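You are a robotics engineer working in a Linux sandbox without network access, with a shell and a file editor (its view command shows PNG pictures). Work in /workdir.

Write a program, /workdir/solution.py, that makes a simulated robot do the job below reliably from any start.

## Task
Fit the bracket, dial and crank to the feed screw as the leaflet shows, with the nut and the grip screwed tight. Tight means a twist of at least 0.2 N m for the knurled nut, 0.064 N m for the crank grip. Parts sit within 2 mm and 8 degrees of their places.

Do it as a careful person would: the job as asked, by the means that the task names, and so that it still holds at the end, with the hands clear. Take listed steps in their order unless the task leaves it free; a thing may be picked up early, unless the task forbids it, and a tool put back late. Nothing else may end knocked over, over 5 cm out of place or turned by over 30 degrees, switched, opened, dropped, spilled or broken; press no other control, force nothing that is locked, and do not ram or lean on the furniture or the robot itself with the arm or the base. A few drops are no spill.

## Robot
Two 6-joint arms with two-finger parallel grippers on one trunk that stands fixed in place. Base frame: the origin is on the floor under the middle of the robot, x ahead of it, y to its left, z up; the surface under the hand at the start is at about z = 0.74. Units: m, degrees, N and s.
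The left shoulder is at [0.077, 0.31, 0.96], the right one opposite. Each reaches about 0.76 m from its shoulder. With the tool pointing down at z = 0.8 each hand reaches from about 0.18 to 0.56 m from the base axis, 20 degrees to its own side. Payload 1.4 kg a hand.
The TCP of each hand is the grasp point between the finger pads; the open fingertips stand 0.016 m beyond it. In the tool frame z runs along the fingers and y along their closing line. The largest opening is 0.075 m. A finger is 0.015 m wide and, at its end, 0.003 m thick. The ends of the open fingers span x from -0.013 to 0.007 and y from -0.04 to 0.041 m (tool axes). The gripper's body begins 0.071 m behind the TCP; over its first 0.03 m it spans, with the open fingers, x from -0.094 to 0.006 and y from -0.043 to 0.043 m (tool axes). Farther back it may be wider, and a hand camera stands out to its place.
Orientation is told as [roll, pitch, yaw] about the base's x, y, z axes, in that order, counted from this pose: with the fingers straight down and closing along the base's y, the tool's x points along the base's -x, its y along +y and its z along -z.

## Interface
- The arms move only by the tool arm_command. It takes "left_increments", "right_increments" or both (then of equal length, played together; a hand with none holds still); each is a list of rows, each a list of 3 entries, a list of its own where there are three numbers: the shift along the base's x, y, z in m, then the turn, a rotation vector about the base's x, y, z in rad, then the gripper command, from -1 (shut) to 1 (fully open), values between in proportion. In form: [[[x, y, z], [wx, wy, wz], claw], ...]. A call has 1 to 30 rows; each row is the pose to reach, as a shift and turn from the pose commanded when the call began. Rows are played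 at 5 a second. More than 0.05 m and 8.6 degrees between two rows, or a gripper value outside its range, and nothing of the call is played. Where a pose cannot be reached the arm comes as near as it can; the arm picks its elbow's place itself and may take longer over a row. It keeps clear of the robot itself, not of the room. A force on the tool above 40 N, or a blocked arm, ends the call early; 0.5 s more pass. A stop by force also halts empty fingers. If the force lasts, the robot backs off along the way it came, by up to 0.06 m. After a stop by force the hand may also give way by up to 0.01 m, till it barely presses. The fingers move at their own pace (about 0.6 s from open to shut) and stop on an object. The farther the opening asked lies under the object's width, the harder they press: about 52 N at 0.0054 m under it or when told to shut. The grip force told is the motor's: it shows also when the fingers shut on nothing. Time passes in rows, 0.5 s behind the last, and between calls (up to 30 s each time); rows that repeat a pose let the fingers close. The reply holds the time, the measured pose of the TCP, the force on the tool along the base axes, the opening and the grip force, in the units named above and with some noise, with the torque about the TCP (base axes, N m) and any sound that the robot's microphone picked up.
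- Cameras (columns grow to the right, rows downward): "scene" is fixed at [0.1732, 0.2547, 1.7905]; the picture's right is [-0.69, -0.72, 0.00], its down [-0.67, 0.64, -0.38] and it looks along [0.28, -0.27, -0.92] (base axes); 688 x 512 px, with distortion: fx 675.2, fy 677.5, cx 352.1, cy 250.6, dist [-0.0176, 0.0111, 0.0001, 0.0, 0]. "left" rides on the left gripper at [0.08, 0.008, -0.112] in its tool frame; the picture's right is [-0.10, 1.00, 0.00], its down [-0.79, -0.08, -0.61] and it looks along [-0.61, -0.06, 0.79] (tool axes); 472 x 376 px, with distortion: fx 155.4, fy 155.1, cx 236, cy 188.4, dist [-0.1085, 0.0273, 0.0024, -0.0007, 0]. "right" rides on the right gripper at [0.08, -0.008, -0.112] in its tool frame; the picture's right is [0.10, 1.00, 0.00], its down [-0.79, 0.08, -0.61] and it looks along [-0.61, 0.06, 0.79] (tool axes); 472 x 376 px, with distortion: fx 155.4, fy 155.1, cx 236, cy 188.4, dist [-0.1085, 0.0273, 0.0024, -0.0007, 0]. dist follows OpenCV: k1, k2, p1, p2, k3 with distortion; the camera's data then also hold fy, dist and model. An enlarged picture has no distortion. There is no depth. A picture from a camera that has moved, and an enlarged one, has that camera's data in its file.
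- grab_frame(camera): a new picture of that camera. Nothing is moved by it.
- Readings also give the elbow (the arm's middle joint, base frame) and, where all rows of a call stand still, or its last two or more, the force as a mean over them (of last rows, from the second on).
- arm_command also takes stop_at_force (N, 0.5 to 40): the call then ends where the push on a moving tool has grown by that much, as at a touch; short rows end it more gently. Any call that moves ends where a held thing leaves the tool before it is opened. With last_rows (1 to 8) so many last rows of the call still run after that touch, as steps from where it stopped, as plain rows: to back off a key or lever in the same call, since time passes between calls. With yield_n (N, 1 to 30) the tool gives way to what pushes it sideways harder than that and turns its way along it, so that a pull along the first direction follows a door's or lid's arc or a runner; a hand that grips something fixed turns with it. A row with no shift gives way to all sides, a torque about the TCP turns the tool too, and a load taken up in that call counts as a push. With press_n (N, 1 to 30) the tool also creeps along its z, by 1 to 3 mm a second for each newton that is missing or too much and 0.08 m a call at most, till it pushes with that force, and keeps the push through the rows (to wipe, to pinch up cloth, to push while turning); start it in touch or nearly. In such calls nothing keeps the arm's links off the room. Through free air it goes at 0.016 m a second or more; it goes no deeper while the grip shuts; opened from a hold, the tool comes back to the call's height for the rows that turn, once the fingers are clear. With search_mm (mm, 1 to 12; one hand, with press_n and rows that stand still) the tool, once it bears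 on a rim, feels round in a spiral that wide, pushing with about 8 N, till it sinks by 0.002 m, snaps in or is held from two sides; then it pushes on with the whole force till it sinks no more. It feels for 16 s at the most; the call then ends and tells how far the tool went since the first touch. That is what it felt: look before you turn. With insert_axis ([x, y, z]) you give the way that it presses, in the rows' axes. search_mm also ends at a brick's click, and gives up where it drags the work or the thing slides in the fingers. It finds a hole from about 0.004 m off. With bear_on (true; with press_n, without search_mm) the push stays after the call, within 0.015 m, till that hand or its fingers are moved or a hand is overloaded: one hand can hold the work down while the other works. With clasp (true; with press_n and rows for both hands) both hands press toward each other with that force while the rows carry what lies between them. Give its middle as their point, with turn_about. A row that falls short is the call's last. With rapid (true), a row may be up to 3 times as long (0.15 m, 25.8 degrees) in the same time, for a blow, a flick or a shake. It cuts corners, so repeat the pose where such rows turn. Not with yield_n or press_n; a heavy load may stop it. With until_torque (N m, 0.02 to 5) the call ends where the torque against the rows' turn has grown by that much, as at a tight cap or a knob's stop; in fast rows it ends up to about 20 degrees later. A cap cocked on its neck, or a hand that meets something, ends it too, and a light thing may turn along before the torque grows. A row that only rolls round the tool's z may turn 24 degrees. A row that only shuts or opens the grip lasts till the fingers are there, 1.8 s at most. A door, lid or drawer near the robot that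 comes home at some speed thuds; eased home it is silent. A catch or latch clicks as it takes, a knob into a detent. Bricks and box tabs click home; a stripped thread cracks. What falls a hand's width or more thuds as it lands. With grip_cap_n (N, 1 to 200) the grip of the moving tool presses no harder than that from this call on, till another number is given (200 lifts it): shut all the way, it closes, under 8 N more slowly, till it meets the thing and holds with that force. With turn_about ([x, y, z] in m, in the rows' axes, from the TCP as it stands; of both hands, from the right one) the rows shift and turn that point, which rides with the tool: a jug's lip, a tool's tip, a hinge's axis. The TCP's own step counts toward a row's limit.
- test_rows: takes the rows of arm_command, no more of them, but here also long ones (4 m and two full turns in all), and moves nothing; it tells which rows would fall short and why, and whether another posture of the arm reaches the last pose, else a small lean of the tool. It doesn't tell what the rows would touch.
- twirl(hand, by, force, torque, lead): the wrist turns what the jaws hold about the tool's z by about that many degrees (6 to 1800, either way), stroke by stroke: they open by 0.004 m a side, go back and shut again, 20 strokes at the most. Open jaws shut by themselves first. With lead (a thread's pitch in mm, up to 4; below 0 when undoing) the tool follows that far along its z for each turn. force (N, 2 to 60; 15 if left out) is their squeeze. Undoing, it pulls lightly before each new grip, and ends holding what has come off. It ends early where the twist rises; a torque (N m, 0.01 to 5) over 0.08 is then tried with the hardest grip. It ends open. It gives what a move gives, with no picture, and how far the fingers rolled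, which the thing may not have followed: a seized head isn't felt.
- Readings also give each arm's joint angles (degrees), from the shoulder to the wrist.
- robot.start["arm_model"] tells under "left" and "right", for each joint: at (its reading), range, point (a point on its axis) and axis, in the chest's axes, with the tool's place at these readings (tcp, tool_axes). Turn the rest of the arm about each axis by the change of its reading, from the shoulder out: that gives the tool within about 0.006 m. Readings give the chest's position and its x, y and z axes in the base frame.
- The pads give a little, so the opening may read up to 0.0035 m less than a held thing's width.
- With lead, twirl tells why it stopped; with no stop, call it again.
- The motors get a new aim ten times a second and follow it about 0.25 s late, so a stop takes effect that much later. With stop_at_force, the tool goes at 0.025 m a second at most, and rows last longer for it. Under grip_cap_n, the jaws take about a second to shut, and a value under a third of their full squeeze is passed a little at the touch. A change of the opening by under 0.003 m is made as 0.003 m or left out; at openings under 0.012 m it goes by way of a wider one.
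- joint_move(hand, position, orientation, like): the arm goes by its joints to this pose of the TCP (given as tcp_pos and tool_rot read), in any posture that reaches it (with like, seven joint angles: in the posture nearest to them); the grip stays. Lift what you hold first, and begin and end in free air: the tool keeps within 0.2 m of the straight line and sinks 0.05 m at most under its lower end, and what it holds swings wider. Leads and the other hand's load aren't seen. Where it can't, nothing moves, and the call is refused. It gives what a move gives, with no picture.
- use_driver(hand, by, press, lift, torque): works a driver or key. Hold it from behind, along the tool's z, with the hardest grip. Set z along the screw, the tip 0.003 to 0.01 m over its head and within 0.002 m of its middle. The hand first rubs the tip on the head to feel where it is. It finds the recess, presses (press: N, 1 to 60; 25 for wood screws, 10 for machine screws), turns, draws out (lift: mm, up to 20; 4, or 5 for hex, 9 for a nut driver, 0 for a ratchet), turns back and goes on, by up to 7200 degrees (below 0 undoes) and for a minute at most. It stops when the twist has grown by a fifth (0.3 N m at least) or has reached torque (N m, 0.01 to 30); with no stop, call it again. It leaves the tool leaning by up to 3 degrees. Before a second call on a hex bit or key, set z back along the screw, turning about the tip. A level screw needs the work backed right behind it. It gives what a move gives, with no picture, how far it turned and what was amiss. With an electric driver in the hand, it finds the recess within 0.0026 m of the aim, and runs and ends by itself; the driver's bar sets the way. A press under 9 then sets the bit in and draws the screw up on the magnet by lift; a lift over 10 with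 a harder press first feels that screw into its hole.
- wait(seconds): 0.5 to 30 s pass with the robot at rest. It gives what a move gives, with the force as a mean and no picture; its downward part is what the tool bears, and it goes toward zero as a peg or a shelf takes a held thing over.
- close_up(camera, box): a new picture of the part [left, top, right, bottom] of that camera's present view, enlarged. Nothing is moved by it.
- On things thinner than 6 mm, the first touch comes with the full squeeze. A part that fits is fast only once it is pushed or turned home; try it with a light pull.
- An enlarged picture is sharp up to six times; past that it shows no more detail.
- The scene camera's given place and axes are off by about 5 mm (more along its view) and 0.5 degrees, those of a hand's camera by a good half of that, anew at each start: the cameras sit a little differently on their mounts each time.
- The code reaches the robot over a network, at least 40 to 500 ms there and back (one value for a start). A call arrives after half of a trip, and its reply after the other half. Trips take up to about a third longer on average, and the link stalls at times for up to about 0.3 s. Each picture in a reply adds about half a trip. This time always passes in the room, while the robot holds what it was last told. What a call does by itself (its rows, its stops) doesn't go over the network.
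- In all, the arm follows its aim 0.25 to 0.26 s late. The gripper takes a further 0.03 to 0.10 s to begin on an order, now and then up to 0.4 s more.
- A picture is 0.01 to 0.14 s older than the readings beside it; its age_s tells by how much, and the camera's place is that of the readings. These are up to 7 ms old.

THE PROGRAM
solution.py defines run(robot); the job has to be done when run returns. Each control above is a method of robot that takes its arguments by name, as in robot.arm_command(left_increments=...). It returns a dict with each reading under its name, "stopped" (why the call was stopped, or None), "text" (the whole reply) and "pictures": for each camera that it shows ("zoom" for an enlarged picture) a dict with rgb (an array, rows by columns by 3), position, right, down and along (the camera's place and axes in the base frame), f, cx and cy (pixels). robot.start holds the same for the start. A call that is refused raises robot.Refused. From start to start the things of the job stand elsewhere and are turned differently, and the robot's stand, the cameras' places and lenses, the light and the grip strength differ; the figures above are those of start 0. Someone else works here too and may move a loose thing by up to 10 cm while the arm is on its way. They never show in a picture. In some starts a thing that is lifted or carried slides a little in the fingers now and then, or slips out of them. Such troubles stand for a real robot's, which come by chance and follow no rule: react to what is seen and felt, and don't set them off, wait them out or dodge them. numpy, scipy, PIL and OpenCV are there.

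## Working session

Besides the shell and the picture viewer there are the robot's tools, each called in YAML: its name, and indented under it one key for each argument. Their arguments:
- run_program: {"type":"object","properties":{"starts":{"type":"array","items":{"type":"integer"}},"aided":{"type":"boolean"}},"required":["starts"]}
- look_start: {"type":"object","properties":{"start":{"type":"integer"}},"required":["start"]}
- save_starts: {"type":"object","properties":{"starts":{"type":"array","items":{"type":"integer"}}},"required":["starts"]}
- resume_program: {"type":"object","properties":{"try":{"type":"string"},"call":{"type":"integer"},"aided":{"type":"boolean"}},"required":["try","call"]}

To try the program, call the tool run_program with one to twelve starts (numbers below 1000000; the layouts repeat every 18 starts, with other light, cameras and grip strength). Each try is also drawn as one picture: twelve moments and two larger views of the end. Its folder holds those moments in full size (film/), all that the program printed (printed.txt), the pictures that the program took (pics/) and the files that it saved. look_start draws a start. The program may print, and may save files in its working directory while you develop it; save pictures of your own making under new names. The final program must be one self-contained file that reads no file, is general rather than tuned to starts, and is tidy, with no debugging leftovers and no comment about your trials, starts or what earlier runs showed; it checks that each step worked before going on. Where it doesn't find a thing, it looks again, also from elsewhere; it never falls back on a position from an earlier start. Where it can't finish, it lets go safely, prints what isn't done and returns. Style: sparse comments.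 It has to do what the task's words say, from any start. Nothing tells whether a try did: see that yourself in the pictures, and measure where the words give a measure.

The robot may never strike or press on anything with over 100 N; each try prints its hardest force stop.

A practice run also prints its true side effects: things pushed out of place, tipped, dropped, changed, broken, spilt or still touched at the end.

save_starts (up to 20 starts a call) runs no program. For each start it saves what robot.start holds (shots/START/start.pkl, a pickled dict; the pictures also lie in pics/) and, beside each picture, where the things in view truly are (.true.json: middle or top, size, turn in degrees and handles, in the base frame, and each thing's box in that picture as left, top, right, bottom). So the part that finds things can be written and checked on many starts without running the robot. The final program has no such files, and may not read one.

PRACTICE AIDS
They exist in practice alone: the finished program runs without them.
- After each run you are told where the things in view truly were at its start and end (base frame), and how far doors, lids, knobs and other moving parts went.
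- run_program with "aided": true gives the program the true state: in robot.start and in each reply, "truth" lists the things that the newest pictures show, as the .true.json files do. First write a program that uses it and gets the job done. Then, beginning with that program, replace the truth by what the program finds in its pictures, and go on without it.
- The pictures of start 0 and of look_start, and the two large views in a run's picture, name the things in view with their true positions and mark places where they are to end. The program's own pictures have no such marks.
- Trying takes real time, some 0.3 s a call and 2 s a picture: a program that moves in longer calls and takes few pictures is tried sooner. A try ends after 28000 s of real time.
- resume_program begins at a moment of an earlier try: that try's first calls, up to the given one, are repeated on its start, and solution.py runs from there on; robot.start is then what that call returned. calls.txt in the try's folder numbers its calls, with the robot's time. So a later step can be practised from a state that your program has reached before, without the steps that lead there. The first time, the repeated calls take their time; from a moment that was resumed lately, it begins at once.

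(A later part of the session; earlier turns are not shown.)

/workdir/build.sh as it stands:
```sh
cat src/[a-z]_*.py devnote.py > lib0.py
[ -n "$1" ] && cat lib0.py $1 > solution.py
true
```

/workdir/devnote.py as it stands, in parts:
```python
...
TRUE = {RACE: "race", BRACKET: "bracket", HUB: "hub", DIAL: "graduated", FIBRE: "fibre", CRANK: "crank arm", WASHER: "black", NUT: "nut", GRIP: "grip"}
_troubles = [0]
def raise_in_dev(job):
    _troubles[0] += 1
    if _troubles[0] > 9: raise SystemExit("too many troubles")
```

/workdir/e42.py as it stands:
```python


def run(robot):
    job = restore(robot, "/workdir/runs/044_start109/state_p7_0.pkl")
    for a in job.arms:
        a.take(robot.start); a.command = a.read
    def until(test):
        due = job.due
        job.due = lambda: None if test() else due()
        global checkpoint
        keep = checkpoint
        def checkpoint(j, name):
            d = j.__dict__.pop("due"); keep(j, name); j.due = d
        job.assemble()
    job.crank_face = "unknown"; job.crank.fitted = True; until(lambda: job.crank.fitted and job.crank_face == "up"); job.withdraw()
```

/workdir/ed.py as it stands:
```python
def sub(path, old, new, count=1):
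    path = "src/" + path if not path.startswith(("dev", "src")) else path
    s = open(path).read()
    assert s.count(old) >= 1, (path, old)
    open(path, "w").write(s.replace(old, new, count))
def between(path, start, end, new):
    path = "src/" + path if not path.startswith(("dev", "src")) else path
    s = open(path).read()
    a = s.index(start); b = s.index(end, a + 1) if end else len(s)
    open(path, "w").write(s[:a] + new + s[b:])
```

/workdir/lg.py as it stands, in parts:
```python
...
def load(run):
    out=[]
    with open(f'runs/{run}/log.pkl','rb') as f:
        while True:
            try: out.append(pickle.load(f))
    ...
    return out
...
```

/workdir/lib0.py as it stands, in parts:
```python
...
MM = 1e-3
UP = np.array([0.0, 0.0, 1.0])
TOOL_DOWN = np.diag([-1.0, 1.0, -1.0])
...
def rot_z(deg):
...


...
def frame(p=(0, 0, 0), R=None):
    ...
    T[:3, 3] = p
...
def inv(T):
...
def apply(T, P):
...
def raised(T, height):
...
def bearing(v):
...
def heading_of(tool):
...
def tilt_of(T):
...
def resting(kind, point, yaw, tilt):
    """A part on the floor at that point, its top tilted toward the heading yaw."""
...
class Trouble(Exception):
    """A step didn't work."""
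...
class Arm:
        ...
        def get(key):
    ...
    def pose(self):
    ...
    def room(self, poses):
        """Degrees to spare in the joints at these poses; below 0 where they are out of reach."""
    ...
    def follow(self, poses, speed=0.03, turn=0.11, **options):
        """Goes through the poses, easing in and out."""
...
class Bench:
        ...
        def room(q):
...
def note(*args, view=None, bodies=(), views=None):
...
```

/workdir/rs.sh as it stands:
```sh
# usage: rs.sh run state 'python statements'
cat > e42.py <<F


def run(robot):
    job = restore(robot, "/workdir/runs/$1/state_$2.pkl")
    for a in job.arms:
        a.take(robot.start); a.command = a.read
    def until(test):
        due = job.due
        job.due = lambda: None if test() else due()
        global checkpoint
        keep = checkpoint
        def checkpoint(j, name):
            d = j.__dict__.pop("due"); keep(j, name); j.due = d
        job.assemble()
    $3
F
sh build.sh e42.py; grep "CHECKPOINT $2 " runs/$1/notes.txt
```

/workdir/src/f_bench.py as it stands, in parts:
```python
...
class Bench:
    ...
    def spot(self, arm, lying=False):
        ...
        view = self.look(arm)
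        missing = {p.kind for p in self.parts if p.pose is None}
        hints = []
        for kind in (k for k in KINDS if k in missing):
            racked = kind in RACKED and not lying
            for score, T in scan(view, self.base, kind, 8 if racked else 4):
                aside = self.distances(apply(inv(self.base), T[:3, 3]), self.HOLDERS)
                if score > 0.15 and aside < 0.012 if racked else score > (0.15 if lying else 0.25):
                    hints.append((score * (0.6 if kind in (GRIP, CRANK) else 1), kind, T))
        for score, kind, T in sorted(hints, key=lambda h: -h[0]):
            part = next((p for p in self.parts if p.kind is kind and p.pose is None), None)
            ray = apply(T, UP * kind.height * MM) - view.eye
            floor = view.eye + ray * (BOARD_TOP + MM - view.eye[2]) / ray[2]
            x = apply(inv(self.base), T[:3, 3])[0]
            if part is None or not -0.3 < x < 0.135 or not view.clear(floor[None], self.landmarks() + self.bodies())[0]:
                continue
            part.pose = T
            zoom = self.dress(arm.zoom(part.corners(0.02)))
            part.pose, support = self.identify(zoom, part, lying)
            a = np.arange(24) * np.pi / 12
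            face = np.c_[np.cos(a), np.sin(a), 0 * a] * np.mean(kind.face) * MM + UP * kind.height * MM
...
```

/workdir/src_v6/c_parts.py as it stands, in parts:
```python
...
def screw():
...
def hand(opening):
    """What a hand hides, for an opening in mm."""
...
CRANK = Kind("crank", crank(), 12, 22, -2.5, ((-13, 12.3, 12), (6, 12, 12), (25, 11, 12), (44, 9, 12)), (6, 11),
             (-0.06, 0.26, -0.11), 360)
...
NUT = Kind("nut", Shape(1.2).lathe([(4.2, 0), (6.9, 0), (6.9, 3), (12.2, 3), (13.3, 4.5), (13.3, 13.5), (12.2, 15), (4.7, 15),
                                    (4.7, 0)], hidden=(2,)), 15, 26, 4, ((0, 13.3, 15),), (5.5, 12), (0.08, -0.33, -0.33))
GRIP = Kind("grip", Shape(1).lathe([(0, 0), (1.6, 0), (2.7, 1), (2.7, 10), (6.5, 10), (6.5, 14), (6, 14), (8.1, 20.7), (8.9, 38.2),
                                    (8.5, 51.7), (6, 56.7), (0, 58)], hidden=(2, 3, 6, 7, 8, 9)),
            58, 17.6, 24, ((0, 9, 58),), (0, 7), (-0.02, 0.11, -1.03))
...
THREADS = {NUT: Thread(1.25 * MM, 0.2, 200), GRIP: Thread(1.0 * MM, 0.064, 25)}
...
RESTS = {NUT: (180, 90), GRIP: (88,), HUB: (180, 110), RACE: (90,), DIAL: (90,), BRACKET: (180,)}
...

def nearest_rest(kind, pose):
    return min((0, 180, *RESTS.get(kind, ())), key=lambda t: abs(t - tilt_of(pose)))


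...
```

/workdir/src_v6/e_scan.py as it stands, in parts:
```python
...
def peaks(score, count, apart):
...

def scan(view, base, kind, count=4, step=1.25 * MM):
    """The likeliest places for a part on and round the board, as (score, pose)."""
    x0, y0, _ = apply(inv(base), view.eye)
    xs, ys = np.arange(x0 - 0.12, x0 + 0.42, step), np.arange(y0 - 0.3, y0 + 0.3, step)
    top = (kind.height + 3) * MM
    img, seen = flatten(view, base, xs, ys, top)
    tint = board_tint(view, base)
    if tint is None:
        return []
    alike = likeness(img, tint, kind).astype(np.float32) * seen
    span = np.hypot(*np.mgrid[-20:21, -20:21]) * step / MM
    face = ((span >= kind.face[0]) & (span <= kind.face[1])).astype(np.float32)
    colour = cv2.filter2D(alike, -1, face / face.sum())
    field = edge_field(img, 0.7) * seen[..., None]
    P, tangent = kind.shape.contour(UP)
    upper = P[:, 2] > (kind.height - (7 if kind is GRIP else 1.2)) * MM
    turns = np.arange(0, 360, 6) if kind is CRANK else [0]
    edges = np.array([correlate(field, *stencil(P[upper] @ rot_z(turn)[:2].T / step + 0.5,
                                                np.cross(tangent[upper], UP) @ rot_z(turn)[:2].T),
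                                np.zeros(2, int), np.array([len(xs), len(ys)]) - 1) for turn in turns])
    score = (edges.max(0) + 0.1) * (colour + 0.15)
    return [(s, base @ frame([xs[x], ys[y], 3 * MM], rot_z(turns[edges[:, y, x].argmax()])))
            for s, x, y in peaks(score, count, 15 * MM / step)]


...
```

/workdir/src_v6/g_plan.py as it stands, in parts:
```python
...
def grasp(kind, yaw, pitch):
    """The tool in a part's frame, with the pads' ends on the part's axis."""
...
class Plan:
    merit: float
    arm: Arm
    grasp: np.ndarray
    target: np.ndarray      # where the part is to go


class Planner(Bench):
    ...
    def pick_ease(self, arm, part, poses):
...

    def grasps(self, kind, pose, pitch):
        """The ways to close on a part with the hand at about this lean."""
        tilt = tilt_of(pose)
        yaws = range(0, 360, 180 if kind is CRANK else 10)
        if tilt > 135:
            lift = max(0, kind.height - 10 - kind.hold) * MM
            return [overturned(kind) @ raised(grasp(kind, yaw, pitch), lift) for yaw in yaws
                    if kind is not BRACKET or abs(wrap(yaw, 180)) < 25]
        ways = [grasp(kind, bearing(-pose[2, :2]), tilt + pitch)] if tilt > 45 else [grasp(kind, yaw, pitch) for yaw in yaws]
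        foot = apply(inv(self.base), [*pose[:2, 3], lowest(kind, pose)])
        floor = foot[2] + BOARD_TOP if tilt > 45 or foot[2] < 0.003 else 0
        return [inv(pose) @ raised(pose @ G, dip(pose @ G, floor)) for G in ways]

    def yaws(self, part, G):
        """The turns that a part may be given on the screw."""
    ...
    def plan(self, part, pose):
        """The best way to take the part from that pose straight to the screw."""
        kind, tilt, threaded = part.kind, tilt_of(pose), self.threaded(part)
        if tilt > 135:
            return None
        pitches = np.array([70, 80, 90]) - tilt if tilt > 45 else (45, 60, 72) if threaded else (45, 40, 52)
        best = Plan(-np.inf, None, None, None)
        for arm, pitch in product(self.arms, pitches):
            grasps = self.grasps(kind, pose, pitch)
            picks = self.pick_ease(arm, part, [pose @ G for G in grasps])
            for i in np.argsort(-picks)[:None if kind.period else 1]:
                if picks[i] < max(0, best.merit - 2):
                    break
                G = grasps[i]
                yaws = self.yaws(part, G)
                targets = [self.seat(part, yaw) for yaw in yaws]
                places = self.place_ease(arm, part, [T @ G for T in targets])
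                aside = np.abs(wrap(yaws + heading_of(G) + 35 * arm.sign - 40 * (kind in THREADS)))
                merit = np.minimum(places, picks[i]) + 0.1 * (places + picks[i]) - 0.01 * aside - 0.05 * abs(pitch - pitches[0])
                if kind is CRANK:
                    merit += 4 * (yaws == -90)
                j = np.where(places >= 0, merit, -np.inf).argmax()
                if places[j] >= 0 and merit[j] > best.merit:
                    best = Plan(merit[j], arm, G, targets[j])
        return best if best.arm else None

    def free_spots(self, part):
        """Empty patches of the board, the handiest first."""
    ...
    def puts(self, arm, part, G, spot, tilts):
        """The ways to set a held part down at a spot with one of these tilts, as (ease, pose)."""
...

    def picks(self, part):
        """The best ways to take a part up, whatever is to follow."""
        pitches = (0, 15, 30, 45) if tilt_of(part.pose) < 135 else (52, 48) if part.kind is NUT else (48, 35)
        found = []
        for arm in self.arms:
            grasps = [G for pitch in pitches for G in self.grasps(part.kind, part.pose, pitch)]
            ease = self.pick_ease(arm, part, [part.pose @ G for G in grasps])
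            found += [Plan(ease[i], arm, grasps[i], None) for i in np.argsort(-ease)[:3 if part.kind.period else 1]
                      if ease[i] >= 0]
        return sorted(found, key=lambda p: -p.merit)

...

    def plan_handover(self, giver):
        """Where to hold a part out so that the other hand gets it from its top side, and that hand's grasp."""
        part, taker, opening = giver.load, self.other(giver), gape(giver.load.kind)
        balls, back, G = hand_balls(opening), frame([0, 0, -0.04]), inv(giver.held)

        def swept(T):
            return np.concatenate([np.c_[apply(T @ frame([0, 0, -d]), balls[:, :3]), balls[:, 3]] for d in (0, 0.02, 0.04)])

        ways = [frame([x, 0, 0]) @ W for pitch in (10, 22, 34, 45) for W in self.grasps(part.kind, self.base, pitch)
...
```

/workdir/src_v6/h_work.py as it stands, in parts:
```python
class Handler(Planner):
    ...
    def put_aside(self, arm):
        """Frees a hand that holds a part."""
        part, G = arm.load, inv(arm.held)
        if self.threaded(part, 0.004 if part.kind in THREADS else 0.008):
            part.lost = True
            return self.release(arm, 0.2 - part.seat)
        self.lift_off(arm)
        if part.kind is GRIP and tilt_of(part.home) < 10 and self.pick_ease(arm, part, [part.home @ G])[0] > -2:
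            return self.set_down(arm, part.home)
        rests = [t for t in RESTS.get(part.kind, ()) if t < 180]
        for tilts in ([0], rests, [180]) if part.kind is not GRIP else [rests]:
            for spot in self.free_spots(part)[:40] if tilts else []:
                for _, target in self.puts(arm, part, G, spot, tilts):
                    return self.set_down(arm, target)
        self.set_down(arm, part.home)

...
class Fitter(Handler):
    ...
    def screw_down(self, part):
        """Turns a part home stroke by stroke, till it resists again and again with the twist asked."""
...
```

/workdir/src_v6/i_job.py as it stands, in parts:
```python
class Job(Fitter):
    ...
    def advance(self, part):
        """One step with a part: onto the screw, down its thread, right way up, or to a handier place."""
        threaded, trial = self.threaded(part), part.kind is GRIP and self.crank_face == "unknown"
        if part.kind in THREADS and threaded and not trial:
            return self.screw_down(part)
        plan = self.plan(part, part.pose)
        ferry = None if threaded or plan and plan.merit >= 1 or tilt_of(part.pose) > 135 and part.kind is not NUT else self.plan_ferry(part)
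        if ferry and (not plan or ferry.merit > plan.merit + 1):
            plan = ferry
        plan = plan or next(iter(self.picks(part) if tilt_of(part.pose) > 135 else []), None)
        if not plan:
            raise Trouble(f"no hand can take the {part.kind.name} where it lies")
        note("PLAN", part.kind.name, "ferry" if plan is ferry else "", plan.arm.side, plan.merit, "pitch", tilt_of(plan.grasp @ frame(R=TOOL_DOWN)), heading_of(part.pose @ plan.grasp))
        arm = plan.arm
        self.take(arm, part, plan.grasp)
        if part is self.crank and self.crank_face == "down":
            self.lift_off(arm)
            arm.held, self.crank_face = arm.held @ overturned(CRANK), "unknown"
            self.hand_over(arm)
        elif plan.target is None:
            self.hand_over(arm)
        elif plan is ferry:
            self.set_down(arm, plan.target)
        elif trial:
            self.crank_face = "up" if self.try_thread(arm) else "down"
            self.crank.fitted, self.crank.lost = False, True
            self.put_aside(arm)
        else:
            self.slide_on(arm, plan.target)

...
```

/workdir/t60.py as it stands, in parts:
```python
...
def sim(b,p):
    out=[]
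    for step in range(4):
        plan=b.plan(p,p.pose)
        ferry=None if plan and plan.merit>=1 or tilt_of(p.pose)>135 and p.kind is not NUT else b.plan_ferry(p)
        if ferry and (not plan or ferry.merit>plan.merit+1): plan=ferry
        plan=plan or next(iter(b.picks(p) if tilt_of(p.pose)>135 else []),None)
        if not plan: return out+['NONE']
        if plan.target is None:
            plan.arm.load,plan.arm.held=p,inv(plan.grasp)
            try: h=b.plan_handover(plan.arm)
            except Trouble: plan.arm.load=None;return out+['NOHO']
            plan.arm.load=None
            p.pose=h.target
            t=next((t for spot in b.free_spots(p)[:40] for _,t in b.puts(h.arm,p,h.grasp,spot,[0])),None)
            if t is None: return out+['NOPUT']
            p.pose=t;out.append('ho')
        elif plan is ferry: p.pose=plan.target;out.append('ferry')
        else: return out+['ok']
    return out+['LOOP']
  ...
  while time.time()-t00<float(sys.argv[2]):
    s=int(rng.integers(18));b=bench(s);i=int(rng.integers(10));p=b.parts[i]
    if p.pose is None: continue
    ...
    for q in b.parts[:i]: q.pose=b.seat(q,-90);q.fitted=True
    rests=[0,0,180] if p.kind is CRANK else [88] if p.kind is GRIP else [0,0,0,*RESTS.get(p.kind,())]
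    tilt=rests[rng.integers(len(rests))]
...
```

```bash
cd /workdir && python - <<'E'
from ed import *
f='src/g_plan.py'
between(f,'''        ways = [grasp(kind, bearing(-pose[2, :2]), tilt + pitch)]''','''        foot = apply''','''        ways = [grasp(kind, bearing(-pose[2, :2]), tilt + pitch)] if tilt > 45 else [grasp(kind, yaw, pitch) for yaw in yaws]
        if anyhow and tilt > 45:
            ways.append(grasp(kind, bearing(-pose[2, :2]), tilt - pitch) @ frame(R=rot_z(180)))
        elif anyhow and kind is CRANK:
            ways = [frame([x, 0, 0]) @ G for x in (0, -0.034, -0.022, -0.011, 0.011, 0.02) for G in ways]
''')
sub(f,'''    def grasps(self, kind, pose, pitch):
        """The ways to close on a part with the hand at about this lean."""
''','''    def grasps(self, kind, pose, pitch, anyhow=False):
        """The ways to close on a part with the hand at about this lean. anyhow: also those that don't suit its place."""
''')
sub(f,'''        """The best way to take the part from that pose straight to the screw."""
        kind, tilt, threaded = part.kind, tilt_of(pose), self.threaded(part)
        if tilt > 135:
            return None
''','''        """The best way to take the part from that pose straight to the screw; from its head, to the other hand."""
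        kind, tilt, threaded = part.kind, tilt_of(pose), self.threaded(part)
        if tilt > 135:
            return next(iter(self.picks(part, pose, (48, 35))), None)
''')
between(f,'''    def picks(self, part):''','''    def plan_handover''','''    def picks(self, part, pose, pitches):
        """The best ways to take a part up, whatever is to follow."""
        found = []
        for arm in self.arms:
            grasps = [G for pitch in pitches for G in self.grasps(part.kind, pose, pitch, True)]
            ease = self.pick_ease(arm, part, [pose @ G for G in grasps])
            found += [Plan(ease[i], arm, grasps[i], None) for i in np.argsort(-ease)[:3 if part.kind.period else 1]
                      if ease[i] >= 0]
        return sorted(found, key=lambda p: -p.merit)

    def plan_ferry(self, part, tilts, pitches=(0, 15, 30, 45)):
        """A way to set the part down on the board with one of these tilts, so that it can go on from there."""
        picks, best = self.picks(part, part.pose, pitches)[:3], None
        for spot, pick in product(self.free_spots(part)[:40], picks):
            for put, target in self.puts(pick.arm, part, pick.grasp, spot, tilts)[:6]:
                ease = min(put, pick.merit + 3)
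                if best and ease <= best.merit:
                    break
                onward = self.plan(part, target)
                if onward and (not best or onward.merit > best.merit):
                    best = Plan(min(ease, onward.merit), pick.arm, pick.grasp, target, True)
                if best and best.merit >= min(6, pick.merit + 3):
                    return best
        return best

    def choose(self, part):
        """The plan for a part's next move: straight on where that is easy, else by way of a handier place."""
        kind, inverted = part.kind, tilt_of(part.pose) > 135
        if inverted and kind is NUT and (ferry := self.plan_ferry(part, [90], (52, 48))):
            return ferry
        plan = self.plan(part, part.pose)
        if not self.threaded(part) and (not plan or plan.merit < 1):
            ferry = self.plan_ferry(part, [180] if inverted else [0] * (kind is not GRIP) + side_tilts(kind))
            if ferry and (not plan or ferry.merit > plan.merit + 1):
                return ferry
        if not plan:
            raise Trouble(f"no hand can take the {kind.name} where it lies")
        return plan

''')
sub(f,'''    target: np.ndarray      # where the part is to go
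''','''    target: np.ndarray      # where the part is to go
    ferry: bool = False     # whether that is only a halt on the board
''')
sub('src/c_parts.py','''def nearest_rest(''','''def side_tilts(kind):
    return [tilt for tilt in RESTS.get(kind, ()) if tilt < 180]


def nearest_rest(''')
f='src/h_work.py'
sub(f,'''        rests = [t for t in RESTS.get(part.kind, ()) if t < 180]
        for tilts in ([0], rests, [180]) if part.kind is not GRIP else [rests]:
''','''        for tilts in ([0], side_tilts(part.kind), [180]) if part.kind is not GRIP else [side_tilts(GRIP)]:
''')
f='src/i_job.py'
between(f,'''        threaded, trial = self.threaded(part)''','''        arm = plan.arm''','''        trial = part.kind is GRIP and self.crank_face == "unknown"
        if part.kind in THREADS and self.threaded(part) and not trial:
            return self.screw_down(part)
        plan = self.choose(part)
        note("PLAN", part.kind.name, "ferry" if plan.ferry else "", plan.arm.side, plan.merit, "pitch", tilt_of(plan.grasp @ frame(R=TOOL_DOWN)), heading_of(part.pose @ plan.grasp))
''')
sub(f,"elif plan is ferry:","elif plan.ferry:")
s=open('t60.py').read()
a=s.index("        plan=b.plan(p,p.pose)");b=s.index("        if plan.target is None")
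s=s[:a]+'''        try: plan=b.choose(p)
        except Trouble:
            best=[]
            for arm in b.arms:
                P=[p.pose@G for pi in (0,15,30,45) for G in b.grasps(p.kind,p.pose,pi,True)]
                best+=[(b.pick_ease(arm,p,P).max(),arm.room(P).max())]
            return out+['NONE '+str(np.round(best).astype(int).tolist()).replace(' ','')]
'''+s[b:]
s=s.replace("plan is ferry","plan.ferry").replace("[0,0,180] if p.kind is CRANK","[0] if p.kind is CRANK").replace("i=int(rng.integers(10))","i=int(rng.choice([0,1,3,4,5,6,6,6,7,8,9,9,9]))").replace("[0,0,0,*RESTS","[0,*RESTS")
open('t60.py','w').write(s)
E
sh build.sh; export OMP_NUM_THREADS=1 OPENBLAS_NUM_THREADS=1; python t60.py 1 300 > c1.out 2>&1 & python t60.py 2 300 > c2.out 2>&1; wait; cat c1.out c2.out | awk '{print $1,$2,$3}' | sort | uniq -c; grep -h "NO\|LOOP\|rror" c1.out c2.out | grep "crank\|grip" | sort | head -70
```

```text
      1 black_washer 0 NONE
      2 black_washer 0 ferry>ok
     50 black_washer 0 ok
      1 bracket 0 NONE
     22 bracket 0 ok
      2 bracket 180 NONE
     23 bracket 180 ho>ok
     24 crank 0 NONE
     72 crank 0 ferry>ok
     72 crank 0 ok
     29 dial 0 ok
     10 dial 90 ferry>ok
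     11 dial 90 ok
      2 fibre_washer 0 NONE
      1 fibre_washer 0 ferry>ok
     49 fibre_washer 0 ok
     58 grip 88 NONE
     62 grip 88 ferry>ok
     47 grip 88 ok
     13 hub 0 ok
      3 hub 110 NONE
     11 hub 110 ferry>ok
      5 hub 110 ok
      1 hub 180 NONE
     14 hub 180 ho>ok
      1 nut 0 NONE
     19 nut 0 ok
     12 nut 180 ferry>ok
      1 nut 90 NONE
      4 nut 90 ferry>ok
      4 nut 90 ok
      1 thrust_race 0 NONE
     22 thrust_race 0 ok
      7 thrust_race 90 NONE
      5 thrust_race 90 ferry>ok
      9 thrust_race 90 ok
crank 0 NONE [[-10,26],[-4,3]] 12 [ 87. -83.] base [ 0.57 -0.12] 0s
crank 0 NONE [[-101,-149],[-10,49]] 5 [ 11. -67.] base [ 0.59 -0.05] 0s
crank 0 NONE [[-11,56],[-7,67]] 8 [-11. -63.] base [ 0.47 -0.05] 0s
crank 0 NONE [[-11,64],[-106,-155]] 9 [41. -2.] base [0.57 0.11] 0s
crank 0 NONE [[-117,-189],[-105,-154]] 10 [  83. -131.] base [ 0.66 -0.22] 0s
crank 0 NONE [[-119,-170],[-6,49]] 8 [ 62. -28.] base [ 0.54 -0.01] 0s
crank 0 NONE [[-12,36],[-10,40]] 5 [ 10. -79.] base [ 0.59 -0.06] 0s
crank 0 NONE [[-125,-183],[-4,59]] 11 [ 28. -71.] base [ 0.56 -0.16] 0s
crank 0 NONE [[-128,-178],[-13,69]] 4 [ 29. -26.] base [ 0.51 -0.11] 0s
crank 0 NONE [[-130,-183],[-3,72]] 0 [ 36. -59.] base [ 0.52 -0.14] 0s
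crank 0 NONE [[-131,-191],[-2,65]] 14 [ 33. -70.] base [ 0.51 -0.01] 0s
crank 0 NONE [[-136,-185],[-117,-169]] 10 [  43. -124.] base [ 0.62 -0.21] 0s
crank 0 NONE [[-15,36],[-101,-146]] 2 [65.  7.] base [ 0.59 -0.03] 0s
crank 0 NONE [[-16,39],[-10,51]] 2 [-53. -17.] base [ 0.48 -0.05] 0s
crank 0 NONE [[-16,54],[-6,47]] 2 [ -5. -62.] base [ 0.53 -0.1 ] 0s
crank 0 NONE [[-17,69],[-5,53]] 8 [ 16. -31.] base [ 0.5  -0.02] 0s
crank 0 NONE [[-23,19],[-1,44]] 3 [-30. -26.] base [ 0.5  -0.11] 0s
crank 0 NONE [[-24,20],[-101,-151]] 5 [ 84. -23.] base [ 0.66 -0.01] 0s
crank 0 NONE [[-24,29],[-4,54]] 11 [ -8. -38.] base [ 0.52 -0.12] 0s
crank 0 NONE [[-27,25],[-12,32]] 2 [ 43. -49.] base [ 0.57 -0.08] 0s
crank 0 NONE [[-3,26],[-103,-148]] 11 [65. 25.] base [ 0.6  -0.06] 0s
crank 0 NONE [[-40,18],[-9,27]] 11 [ 39. -71.] base [ 0.57 -0.16] 0s
crank 0 NONE [[-44,-11],[-26,-3]] 7 [  43. -104.] base [ 0.57 -0.14] 0s
crank 0 NONE [[-5,49],[-120,-172]] 7 [15. 59.] base [0.55 0.02] 0s
grip 88 NONE [[-1,21],[-1,60]] 17 [ -31. -194.] base [ 0.42 -0.17] 0s
grip 88 NONE [[-1,29],[-1,45]] 9 [ -39. -184.] base [ 0.49 -0.04] 0s
grip 88 NONE [[-10,47],[-21,52]] 1 [ 33. -54.] base [0.54 0.08] 0s
grip 88 NONE [[-115,-170],[-22,44]] 16 [ 16. -43.] base [ 0.53 -0.  ] 0s
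grip 88 NONE [[-118,-189],[-132,-192]] 3 [  92. -155.] base [ 0.62 -0.27] 0s
grip 88 NONE [[-119,-178],[0,62]] 4 [  13. -196.] base [ 0.46 -0.28] 0s
grip 88 NONE [[-12,18],[-1,17]] 15 [  -3. -143.] base [ 0.54 -0.16] 0s
grip 88 NONE [[-12,28],[-21,26]] 16 [ 54. -72.] base [ 0.56 -0.  ] 0s
grip 88 NONE [[-12,50],[-20,65]] 17 [  1. -50.] base [ 0.51 -0.03] 0s
grip 88 NONE [[-120,-198],[-71,-32]] 10 [  57. -211.] base [ 0.65 -0.32] 0s
grip 88 NONE [[-122,-180],[-11,46]] 10 [ -5. -52.] base [ 0.56 -0.16] 0s
grip 88 NONE [[-122,-184],[-2,57]] 3 [ -30. -174.] base [ 0.51 -0.23] 0s
grip 88 NONE [[-123,-160],[-117,-171]] 3 [ 64. -86.] base [ 0.59 -0.14] 0s
grip 88 NONE [[-123,-193],[-5,71]] 6 [   0. -280.] base [ 0.56 -0.32] 0s
grip 88 NONE [[-125,-176],[-2,63]] 6 [ -0. -87.] base [ 0.51 -0.14] 0s
grip 88 NONE [[-126,-173],[-5,71]] 15 [   9. -282.] base [ 0.57 -0.26] 0s
grip 88 NONE [[-126,-192],[-4,49]] 13 [  -7. -259.] base [ 0.54 -0.27] 0s
grip 88 NONE [[-129,-193],[-2,34]] 10 [  14. -146.] base [ 0.61 -0.2 ] 0s
grip 88 NONE [[-131,-145],[-8,37]] 3 [ 14. -67.] base [ 0.54 -0.18] 0s
grip 88 NONE [[-131,-191],[-2,64]] 4 [  14. -161.] base [ 0.52 -0.23] 0s
grip 88 NONE [[-132,-185],[-1,63]] 16 [   7. -206.] base [ 0.56 -0.13] 0s
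grip 88 NONE [[-132,-199],[-3,58]] 3 [ -26. -245.] base [ 0.49 -0.35] 0s
grip 88 NONE [[-132,-222],[-12,14]] 11 [  76. -152.] base [ 0.59 -0.21] 0s
grip 88 NONE [[-133,-170],[0,62]] 4 [ -18. -272.] base [ 0.43 -0.36] 0s
grip 88 NONE [[-133,-186],[-7,58]] 4 [ 27. -63.] base [ 0.52 -0.12] 0s
grip 88 NONE [[-133,-193],[-5,70]] 6 [ -16. -281.] base [ 0.54 -0.33] 0s
grip 88 NONE [[-133,-199],[-1,60]] 12 [  10. -298.] base [ 0.51 -0.31] 0s
grip 88 NONE [[-134,-200],[-4,61]] 0 [ -12. -269.] base [ 0.45 -0.38] 0s
grip 88 NONE [[-136,-199],[-1,65]] 15 [-36. -48.] base [ 0.51 -0.01] 0s
grip 88 NONE [[-138,-180],[-3,60]] 8 [ -14. -275.] base [ 0.45 -0.29] 0s
grip 88 NONE [[-138,-205],[-2,60]] 4 [  31. -270.] base [ 0.49 -0.38] 0s
grip 88 NONE [[-140,-202],[-2,59]] 10 [ -15. -173.] base [ 0.59 -0.24] 0s
grip 88 NONE [[-140,-234],[-9,1]] 3 [  98. -185.] base [ 0.62 -0.24] 0s
grip 88 NONE [[-141,-179],[-3,51]] 9 [   4. -298.] base [ 0.52 -0.21] 0s
grip 88 NONE [[-141,-199],[-110,-152]] 15 [ 84. -97.] base [ 0.61 -0.11] 0s
grip 88 NONE [[-142,-174],[-3,38]] 4 [ -18. -283.] base [ 0.46 -0.34] 0s
grip 88 NONE [[-157,-227],[-3,37]] 6 [ 126. -190.] base [ 0.68 -0.23] 0s
grip 88 NONE [[-167,-163],[-4,35]] 10 [  15. -276.] base [ 0.61 -0.39] 0s
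grip 88 NONE [[-18,24],[-17,56]] 10 [-42. -10.] base [ 0.51 -0.09] 0s
grip 88 NONE [[-2,46],[0,38]] 2 [-58. -63.] base [ 0.48 -0.13] 0s
grip 88 NONE [[-25,17],[-2,15]] 4 [ 48. -29.] base [ 0.52 -0.09] 0s
grip 88 NONE [[-25,50],[-7,51]] 12 [  6. -48.] base [ 0.46 -0.07] 0s
grip 88 NONE [[-26,26],[-3,58]] 4 [ 14. -65.] base [ 0.47 -0.13] 0s
grip 88 NONE [[-30,23],[-12,55]] 12 [ 68. -49.] base [ 0.52 -0.08] 0s
grip 88 NONE [[-30,37],[-12,23]] 15 [-14. -45.] base [ 0.52 -0.06] 0s
grip 88 NONE [[-4,57],[-2,56]] 8 [-123. -199.] base [ 0.38 -0.21] 0s
```

```bash
cd /workdir && python - <<'E'
from ed import *
f='src/g_plan.py'
sub(f,'''            ways.append(grasp(kind, bearing(-pose[2, :2]), tilt - pitch) @ frame(R=rot_z(180)))
''','''            ways.append(grasp(kind, bearing(-pose[2, :2]), tilt - pitch) @ frame(R=rot_z(180)))
            ways = [raised(G, z) for z in ((0, 0.009, -0.009, 0.017) if kind is GRIP else [0]) for G in ways]
''')
sub(f,'''                      if ease[i] >= 0]
        return sorted(found''','''                      if ease[i] > -4]
        return sorted(found''')
f='src/e_scan.py'
sub(f,'''def scan(view, base, kind, count=4, step=1.25 * MM):
    """The likeliest places for a part on and round the board, as (score, pose)."""
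''','''def scan(view, base, kind, count=4, tilt=0, step=1.25 * MM):
    """The likeliest places for a part on and round the board, as (score, pose). On its side, by colour alone."""
''')
sub(f,"    top = (kind.height + 3) * MM\n","    top = (kind.width / 2 if tilt else kind.height + 3) * MM\n")
sub(f,'''    span = np.hypot(*np.mgrid[-20:21, -20:21]) * step / MM
''','''    if tilt:
        score = cv2.GaussianBlur(alike, (0, 0), min(kind.height, kind.width) / 2 * MM / step)
        return [(s, base @ resting(kind, np.array([xs[x], ys[y], 0]), 0, tilt)) for s, x, y in peaks(score, count, 25 * MM / step)]
    span = np.hypot(*np.mgrid[-20:21, -20:21]) * step / MM
''')
f='src/f_bench.py'
sub(f,'''                    hints.append((score * (0.6 if kind in (GRIP, CRANK) else 1), kind, T))
''','''                    hints.append((score * (0.6 if kind in (GRIP, CRANK) else 1), kind, T))
            for tilt in side_tilts(kind) if lying else ():
                hints += [(score * 0.6, kind, T) for score, T in scan(view, self.base, kind, 3, tilt) if score > 0.15]
''')
sub(f,"            ray = apply(T, UP * kind.height * MM) - view.eye\n","            ray = apply(T, UP * kind.height * MM * (0.5 if tilt_of(T) > 45 else 1)) - view.eye\n")
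E
cat >> devnote.py <<'E'


def sabotage(job, drops):
    """Dev only: drops = [(kind, caller, share)]; opens the fingers at that share of the next such move."""
    import sys
    real = job.robot._r.arm_command
    class R:
        def __getattr__(s, k): return getattr(inner, k)
        def arm_command(s, **kw):
            names = [sys._getframe(i).f_code.co_name for i in range(1, 7) if sys._getframe(i).f_back]
            for a in job.arms:
                rows = kw.get(a.side + "_increments")
                if rows and a.load and drops and drops[0][0] is a.load.kind and drops[0][1] in names and "follow" in names and len(rows) > 4:
                    k = int(drops.pop(0)[2] * (len(rows) - 1))
                    wide = min(1, 2 * (a.width + 0.008) / 0.075 - 1)
                    rows = rows[:k] + [[*r[:2], wide] for r in (rows[k:k + 2] + [rows[min(k + 1, len(rows) - 1)]] * 3)[:4]]
                    rows = (rows + [[*rows[-1][:2], -1]] * 2)[-30:]
                    note("SABOTAGE", a.load.kind.name, k, apply(inv(job.base), a.load.pose[:3, 3]) + np.array(rows[-1][0]))
                    r = real(**{a.side + "_increments": rows})
                    r["stopped"] = "sabotage"
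                    return r
            return real(**kw)
    inner = job.robot._r
    job.robot._r = R()
E
sed -i 's/_troubles\[0\] > 9/_troubles[0] > MAXT[0]/; s/^_troubles = \[0\]/_troubles, MAXT = [0], [9]/' devnote.py
sh build.sh; export OMP_NUM_THREADS=1 OPENBLAS_NUM_THREADS=1; python t60.py 1 200 > c1.out 2>&1 & python t60.py 2 200 > c2.out 2>&1; wait; cat c1.out c2.out | awk '{print $1,$2,$3}' | sort | uniq -c | grep "NO\|LOOP\|crank\|grip";  grep -h "NO\|LOOP\|rror" c1.out c2.out | grep "grip" | sort | head -20; grep "CHECKPOINT p9" runs/053*/notes.txt runs/049*/notes.txt | head
```

```text
      1 black_washer 0 NONE
     14 crank 0 NONE
     48 crank 0 ferry>ok
     44 crank 0 ok
      9 grip 88 NONE
     64 grip 88 ferry>ok
     26 grip 88 ok
      3 hub 110 NONE
      4 thrust_race 90 NONE
grip 88 NONE [[-115,-169],[-20,48]] 16 [ 16. -43.] base [ 0.53 -0.  ] 0s
grip 88 NONE [[-118,-193],[-70,-29]] 10 [  57. -211.] base [ 0.65 -0.32] 0s
grip 88 NONE [[-12,32],[-15,29]] 16 [ 54. -72.] base [ 0.56 -0.  ] 0s
grip 88 NONE [[-130,-219],[-5,14]] 11 [  76. -152.] base [ 0.59 -0.21] 0s
grip 88 NONE [[-30,27],[-8,57]] 12 [ 68. -49.] base [ 0.52 -0.08] 0s
grip 88 NONE [[-55,-30],[-46,-31]] 10 [ 28. -99.] base [ 0.62 -0.21] 0s
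grip 88 NONE [[-67,-30],[-101,-3]] 9 [  56. -221.] base [ 0.58 -0.08] 0s
grip 88 NONE [[-9,28],[-9,56]] 10 [-42. -10.] base [ 0.51 -0.09] 0s
grip 88 NONE [[-9,53],[-15,66]] 17 [  1. -50.] base [ 0.51 -0.03] 0s
runs/053_start100/notes.txt:32s CHECKPOINT p9_1 call 503 t 723.3
runs/053_start100/notes.txt:53s CHECKPOINT p9_2 call 975 t 1643.8
runs/053_start111/notes.txt:34s CHECKPOINT p9_1 call 728 t 1118.5
runs/053_start111/notes.txt:37s CHECKPOINT p9_2 call 764 t 1177.0
runs/053_start125/notes.txt:31s CHECKPOINT p9_1 call 669 t 1167.5
runs/053_start125/notes.txt:34s CHECKPOINT p9_2 call 707 t 1230.7
runs/049_start106/notes.txt:44s CHECKPOINT p9_1 call 824 t 1214.5
runs/049_start106/notes.txt:48s CHECKPOINT p9_2 call 869 t 1280.2
runs/049_start109/notes.txt:42s CHECKPOINT p9_1 call 714 t 1267.7
runs/049_start109/notes.txt:45s CHECKPOINT p9_2 call 758 t 1342.0
```

```bash
cd /workdir && sh rs.sh 053_start111 p9_1 'MAXT[0] = 14; sabotage(job, [(GRIP, "take", 0.95), (GRIP, "travel", 0.5)]); until(lambda: job.parts[-1].pose is not None and job.threaded(job.parts[-1]) and not any(a.load for a in job.arms))'
```

```text
34s CHECKPOINT p9_1 call 728 t 1118.5
```

resume_program:
  try: "053_start111"
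  call: 728
  aided: true

```text
start 111: the program ran to its end; ended at 1289 s after 121 calls; force stops 0; side effects: none; picture: runs/056_start111/film.png
truly, at the start (base frame, m): thrust race middle [0.415, 0.025, 0.766], turned -90.0 degrees; thrust race middle [0.415, 0.085, 0.766], turned -90.0 degrees; screw bracket middle [0.596, 0.159, 0.765], turned 15.0 degrees; dial hub middle [0.435, 0.239, 0.768], turned -86.0 degrees; graduated dial middle [0.569, 0.253, 0.764], turned 137.0 degrees; fibre washer middle [0.415, -0.195, 0.764], turned -90.0 degrees; crank arm middle [0.53, -0.249, 0.768], turned -90.0 degrees; black washer middle [0.415, -0.26, 0.764], turned -90.0 degrees; knurled nut middle [0.627, -0.343, 0.763], turned -45.0 degrees; crank grip middle [0.53, -0.355, 0.788], turned -90.0 degrees
truly, at the end (base frame, m): thrust race middle [0.53, -0.085, 0.851], turned -103.0 degrees; thrust race middle [0.53, -0.085, 0.876], turned -118.0 degrees; screw bracket middle [0.53, -0.085, 0.866], turned -96.0 degrees; dial hub middle [0.53, -0.085, 0.894], turned -120.0 degrees; graduated dial middle [0.53, -0.084, 0.893], turned 113.0 degrees; fibre washer middle [0.53, -0.085, 0.904], turned -84.0 degrees; crank arm middle [0.528, -0.098, 0.913], turned -97.0 degrees; black washer middle [0.53, -0.085, 0.921], turned -77.0 degrees; knurled nut middle [0.53, -0.085, 0.93], turned -86.0 degrees; crank grip middle [0.525, -0.129, 0.942], turned -132.0 degrees; feed screw middle [0.53, -0.085, 0.845], turned -91.0 degrees; feed screw board middle [0.495, -0.085, 0.758], turned -90.0 degrees; leaflet middle [0.793, -0.151, 0.873], turned -83.0 degrees
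```

```bash
cd /workdir; grep "PLAN\|TROUBLE\|SABOT\|spot\|TRUE\|measure\|STOPPED\|moved\|width\|held" runs/056_start111/notes.txt | cut -c1-150 | head -70
```

```text
2s PLAN grip  right 11.9 pitch 45.0 -10.000
2s measure grip 0 (0.861 0.756) [0.6 -270.4 3.6] 1.836 0.000 #2
2s moved [1.3 -1.2 -1.9 0.5 1.8 0.0]
2s held 0.982 [-0.9 0.2 1.4 -0.1 -0.3 -0.0] at [-0.3 -270.1 5.1] 1.582 #3
2s held 0.957 [0.4 1.0 0.9 -0.1 -0.2 -0.0] at [0.1 -269.1 5.7] 1.385 #4
2s width 16.6 20.9
2s SABOTAGE grip 5 [-2.4 -267.5 38.2]
2s STOPPED 746 sabotage
2s TROUBLE Lost the grip has left the fingers
2s    TRUE crank grip [-1.0 -270.0 33.0] foot/top [4.0 63.0] tilt 4 yaw -84.0
3s measure grip 0 (0.907) [-0.6 -270.2 5.5] 0.006 0.000 #6
3s spot grip 0.321 0.907 0.642 0.006
3s PLAN grip  right 11.9 pitch 45.0 -10.0
3s measure grip 0 (0.881 0.806) [0.6 -269.9 4.3] 1.220 -0.000 #8
3s moved [1.3 0.4 -1.2 0.2 1.2 -0.0]
3s held 0.982 [-1.2 -0.7 -0.3 -0.0 -0.2 -0.0] at [-0.5 -270.7 3.8] 1.048 #9
3s width 16.3 20.6
3s held 0.773 [0.1 0.3 0.5 -0.2 -0.9 -0.0] at [-0.9 -270.4 37.1] 0.456 #10
3s SABOTAGE grip 12 [10.6 -161.9 199.8]
3s STOPPED 766 sabotage
3s TROUBLE Lost the grip has left the fingers
3s    TRUE crank grip [39.0 -155.0 8.0] foot/top [-4.0 20.0] tilt 90 yaw -34.0
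4s measure grip 0 (0.206 0.257) [81.7 2.2 -0.0] 0.001 0.000 #12
4s measure grip 88 (0.226) [139.9 59.2 -8.9] 88.0 -89.6 #13
4s spot grip 0.310 0.257 0.207 0.001
4s measure grip 0 (0.114 0.101) [125.5 -144.9 -15.0] 0.001 -0.000 #14
4s measure grip 88 (0.469) [158.0 -118.1 -8.8] 87.9 -86.8 #15
4s spot grip 0.281 0.469 0.523 87.9
4s measure grip 0 (0.182 0.279) [18.4 -143.8 5.5] 0.004 -0.000 #16
4s measure grip 88 (0.749) [23.8 -179.2 6.1] 87.8 58.5 #17
4s spot grip 0.251 0.749 0.339 87.8
5s PLAN grip ferry right 5.038 pitch 102.8 58.5
6s measure grip 88 (0.898) [23.2 -177.5 6.1] 88.1 57.2 #19
6s moved [-0.7 1.7 -0.0 -0.2 0.2 -1.3]
6s held 0.831 [0.2 0.4 -0.3 0.1 -0.0 0.0] at [23.3 -177.2 5.4] 88.1 #20
6s held 0.845 [-0.1 0.5 -0.4 0.0 -0.0 0.0] at [23.1 -177.1 5.0] 88.2 #21
6s width 15.7 23.8
6s held 0.869 [0.0 -0.9 0.5 0.2 -0.1 -0.0] at [23.3 -177.3 39.6] 88.4 #22
6s held 0.858 [0.1 -0.0 -0.1 -0.0 -0.0 -0.0] at [-169.4 -273.3 27.3] 88.4 #24
6s measure grip 88 (0.949) [-168.3 -272.3 6.1] 86.6 -9.568 #25
6s    TRUE crank grip [-141.0 -277.0 8.0] foot/top [-6.0 21.0] tilt 88 yaw -102.0
7s PLAN grip  right 6.762 pitch 70.0 -9.565
7s measure grip 88 (0.892) [-169.7 -271.8 6.1] 87.3 -9.517 #27
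7s moved [-1.4 0.4 0.0 0.1 0.7 0.0]
7s held 0.881 [0.2 -0.4 -0.7 -0.0 -0.1 -0.0] at [-169.7 -272.3 5.4] 87.4 #28
7s held 0.865 [0.5 -0.2 -0.6 -0.0 -0.1 -0.0] at [-169.4 -272.3 4.7] 87.4 #29
7s width 15.7 21.5
7s held 0.910 [-0.4 -1.5 0.8 -0.2 -1.5 -0.0] at [-170.6 -274.5 37.0] 86.1 #30
8s    TRUE crank arm [-2.0 -13.0 158.0] foot/top [152.0 164.0] tilt 0 yaw -97.0
8s held 0.910 [-0.4 -1.5 0.0 -1.8 0.6 -0.0] at [-3.9 -45.6 185.1] 2.440 #35 #36
8s    TRUE crank grip [-3.0 -44.0 214.0] foot/top [184.0 243.0] tilt 3 yaw -62.0
8s    TRUE crank arm [-2.0 -13.0 158.0] foot/top [152.0 164.0] tilt 0 yaw -97.0
8s held 0.878 [-0.2 -0.3 -0.7 -0.4 0.1 -0.0] at [-5.9 -45.2 169.3] 1.539 #39 #40
8s    TRUE crank grip [-5.0 -44.0 198.0] foot/top [169.0 227.0] tilt 2 yaw -62.0
9s    TRUE crank arm [-2.0 -13.0 158.0] foot/top [152.0 164.0] tilt 0 yaw -97.0
9s held 0.807 [0.3 -0.1 0.7 -0.0 -0.0 0.0] at [-5.2 -44.3 159.4] 1.038 #43 #44
9s    TRUE crank grip [-5.0 -43.0 188.0] foot/top [159.0 217.0] tilt 1 yaw -63.0
9s    TRUE crank grip [-5.0 -44.0 187.0] foot/top [158.0 216.0] tilt 0 yaw -132.0
9s    TRUE crank arm [-2.0 -13.0 158.0] foot/top [152.0 164.0] tilt 0 yaw -97.0
9s    TRUE crank grip [-5.0 -44.0 187.0] foot/top [158.0 216.0] tilt 0 yaw -132.0
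```

```bash
cd /workdir && sh rs.sh 053_start111 p7_1 'MAXT[0] = 6; job.crank_face = "down"; job.crank.fitted = False; until(lambda: job.crank_face == "up" and job.crank.fitted)'
```

```text
25s CHECKPOINT p7_1 call 422 t 524.8
```

resume_program:
  try: "053_start111"
  call: 422
  aided: true

```text
start 111: the program crashed; ended at 804 s after 202 calls; force stops 0; side effects: crank arm is still touched; picture: runs/057_start111/film.png
truly, at the start (base frame, m): thrust race middle [0.415, 0.025, 0.766], turned -90.0 degrees; thrust race middle [0.415, 0.085, 0.766], turned -90.0 degrees; screw bracket middle [0.596, 0.159, 0.765], turned 15.0 degrees; dial hub middle [0.435, 0.239, 0.768], turned -86.0 degrees; graduated dial middle [0.569, 0.253, 0.764], turned 137.0 degrees; fibre washer middle [0.415, -0.195, 0.764], turned -90.0 degrees; crank arm middle [0.53, -0.249, 0.768], turned -90.0 degrees; black washer middle [0.415, -0.26, 0.764], turned -90.0 degrees; knurled nut middle [0.627, -0.343, 0.763], turned -45.0 degrees; crank grip middle [0.53, -0.355, 0.788], turned -90.0 degrees
truly, at the end (base frame, m): thrust race middle [0.529, -0.085, 0.876], turned -112.0 degrees; screw bracket middle [0.53, -0.085, 0.866], turned -91.0 degrees; dial hub middle [0.53, -0.084, 0.894], turned -114.0 degrees; graduated dial middle [0.53, -0.084, 0.894], turned 119.0 degrees; fibre washer middle [0.529, -0.084, 0.905], turned -78.0 degrees; crank arm middle [0.376, -0.015, 0.892], turned -52.0 degrees; black washer middle [0.415, -0.26, 0.764], turned -90.0 degrees; knurled nut middle [0.627, -0.343, 0.763], turned -45.0 degrees; crank grip middle [0.529, -0.356, 0.788], turned -90.0 degrees; feed screw middle [0.53, -0.085, 0.845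], turned -90.0 degrees; feed screw board middle [0.495, -0.085, 0.758], turned -90.0 degrees; leaflet middle [0.793, -0.151, 0.873], turned -83.0 degrees
too many troubles
```

```bash
cd /workdir; grep "PLAN\|TROUBLE\|SABOT\|HANDOV\|offered\|STOPPED\|moved\|width\|held\|travel\|look" runs/057_start111/notes.txt | cut -c1-150 | head -60
```

```text
1s PLAN crank  left 11.3 pitch 72.0 -89.0
1s travel right [290.0 -430.0 1030.0] [41.5 41.5 140.7]
1s travel left [530.7 -94.1 951.1] [84.5 15.5 15.5]
1s look left 0.772 [-1.1 -0.6 0.7 -0.0 -0.2 -0.0] #1
1s held 0.533 [-1.6 1.1 3.4 -0.0 -0.0 0.0] at [-1.3 0.9 155.2] 0.059 #2
1s held 0.482 [0.3 -0.0 2.0 -0.1 -0.0 -0.0] at [-0.6 0.9 157.0] 0.137 #3
1s width 22.1 22.7
5s HANDOVER 8.078 [370.0 100.0 900.0] 38.1 pitch 45.0
5s travel left [366.3 87.0 896.5] [23.4 23.4 59.8]
5s look left 0.670 [0.0 -0.8 -2.7 -0.1 -0.8 -0.1] #4
6s held 0.767 [-1.0 -0.9 1.1 -3.4 1.1 -0.7] at [-157.2 184.3 140.6] 37.1 #5
6s travel right [343.8 16.3 888.2] [133.6 30.0 30.0]
6s look right 0.983 [-1.7 -0.5 1.5 -0.0 0.1 0.1] #6
6s offered 0.819 [0.6 0.8 -2.3 -0.8 -0.0 -0.3] #7
6s offered 0.859 [0.8 -0.4 0.0 -0.1 0.1 0.0] #8
6s offered 0.910 [-0.5 0.8 0.3 0.1 0.3 0.2] #9
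6s width 18.6 23.3
6s held 0.709 [1.1 0.8 -1.7 -3.2 1.0 -0.7] at [-155.3 185.3 132.3] 32.1 #10
6s travel left [290.0 430.0 1030.0] [7.8 7.8 140.7]
6s travel right [347.5 -144.8 790.5] [44.4 11.6 11.6]
6s look right 0.628 [0.7 0.9 -0.2 -0.1 0.1 0.2] #11
6s held 0.835 [0.5 -0.2 0.7 0.4 -0.7 -0.0] at [-143.9 -33.4 18.2] 0.774 #12
6s PLAN crank  right 9.002 pitch 45.0 30.0
6s travel right [364.2 -133.8 805.9] [21.3 21.3 25.3]
7s look right 0.677 [0.0 -1.8 0.7 0.1 0.0 -0.1] #14
7s moved [0.4 -1.0 0.1 0.0 -0.0 -0.7]
7s held 0.869 [1.6 -0.5 -0.2 -0.1 0.2 0.0] at [-141.4 -37.3 -0.5] 0.225 #16
7s width 21.8 21.9
7s held 0.955 [1.0 0.9 0.6 0.1 -0.2 -0.0] at [-143.3 -38.5 30.4] 0.846 #17
7s travel right [531.2 -109.1 973.4] [29.4 17.5 17.5]
7s look right 0.834 [0.3 -0.4 -0.0 -0.1 0.1 0.0] #18
7s travel left [387.1 14.1 952.9] [138.8 92.3 92.3]
7s look left 0.634 [-0.8 1.0 -0.1 0.0 -0.2 -0.2] #19
7s held 0.903 [0.1 -1.5 -0.1 0.1 0.0 -0.0] at [1.3 -5.9 196.9] 1.795 #20 #21
8s held 0.896 [-0.5 0.5 -0.7 0.2 0.0 0.0] at [-1.0 -0.3 184.0] 1.812 #22 #23
8s held 0.914 [0.1 0.8 0.3 0.1 -0.0 -0.0] at [-0.8 0.0 187.5] 1.683 #24 #25
8s held 0.402 [-0.3 0.7 -3.7 0.0 -0.0 0.0] at [-0.6 0.2 164.8] 2.032 #26 #27
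9s held 0.387 [0.0 0.5 0.7 0.0 -0.0 0.0] at [0.6 -0.5 153.6] 1.881 #28 #29
10s PLAN grip  right 11.9 pitch 45.0 -10.000
10s travel left [290.0 430.0 1030.0] [99.3 99.3 140.7]
10s travel right [532.9 -350.1 834.9] [28.5 7.6 7.6]
10s look right 0.823 [-1.2 2.7 -0.3 0.4 0.1 0.1] #32
10s moved [1.1 -1.2 -1.5 0.3 1.3 0.0]
10s held 0.969 [-0.9 0.0 0.9 -0.0 -0.2 -0.0] at [-0.4 -270.3 4.8] 1.148 #34
11s held 0.988 [0.1 -0.2 0.9 -0.0 -0.2 -0.0] at [-0.4 -270.5 5.6] 1.023 #35
11s width 16.6 21.2
11s held 0.897 [0.1 0.7 0.4 0.1 0.2 0.0] at [-2.2 -269.6 37.6] 1.474 #36
11s travel right [529.4 -124.0 976.8] [32.5 17.0 17.0]
11s look right 0.693 [-0.2 0.2 -0.9 -0.2 -0.1 0.3] #37
11s travel left [600.6 92.2 935.9] [147.4 80.5 80.5]
11s look left 0.741 [0.3 -0.3 0.3 0.0 0.1 0.1] #38
12s held 0.903 [-0.2 -0.3 -0.3 0.3 0.4 0.0] at [-5.4 -43.2 180.5] 1.455 #41 #42
12s held 0.898 [-0.5 0.8 0.1 0.5 0.6 0.0] at [-1.5 -42.3 170.5] 1.853 #45 #46
13s held 0.902 [0.2 -0.6 0.0 0.2 0.2 0.0] at [-0.6 -44.4 168.2] 1.464 #49 #50
13s held 0.906 [0.2 -1.4 0.1 0.0 -0.0 -0.0] at [-0.4 -44.4 158.9] 1.384 #53 #54
14s held 0.883 [0.1 0.2 0.9 0.0 -0.0 -0.0] at [0.1 -44.1 151.8] 0.976 #57 #58
14s travel right [532.3 -350.1 817.6] [35.3 8.5 8.5]
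14s look right 0.865 [0.2 1.1 0.2 0.1 0.0 0.2] #59
14s held 0.976 [-0.7 1.4 -0.7 -0.1 -0.6 -0.0] at [-4.1 -265.2 23.9] 1.666 #60
14s PLAN crank  left 11.2 pitch 72.0 -92.5
```

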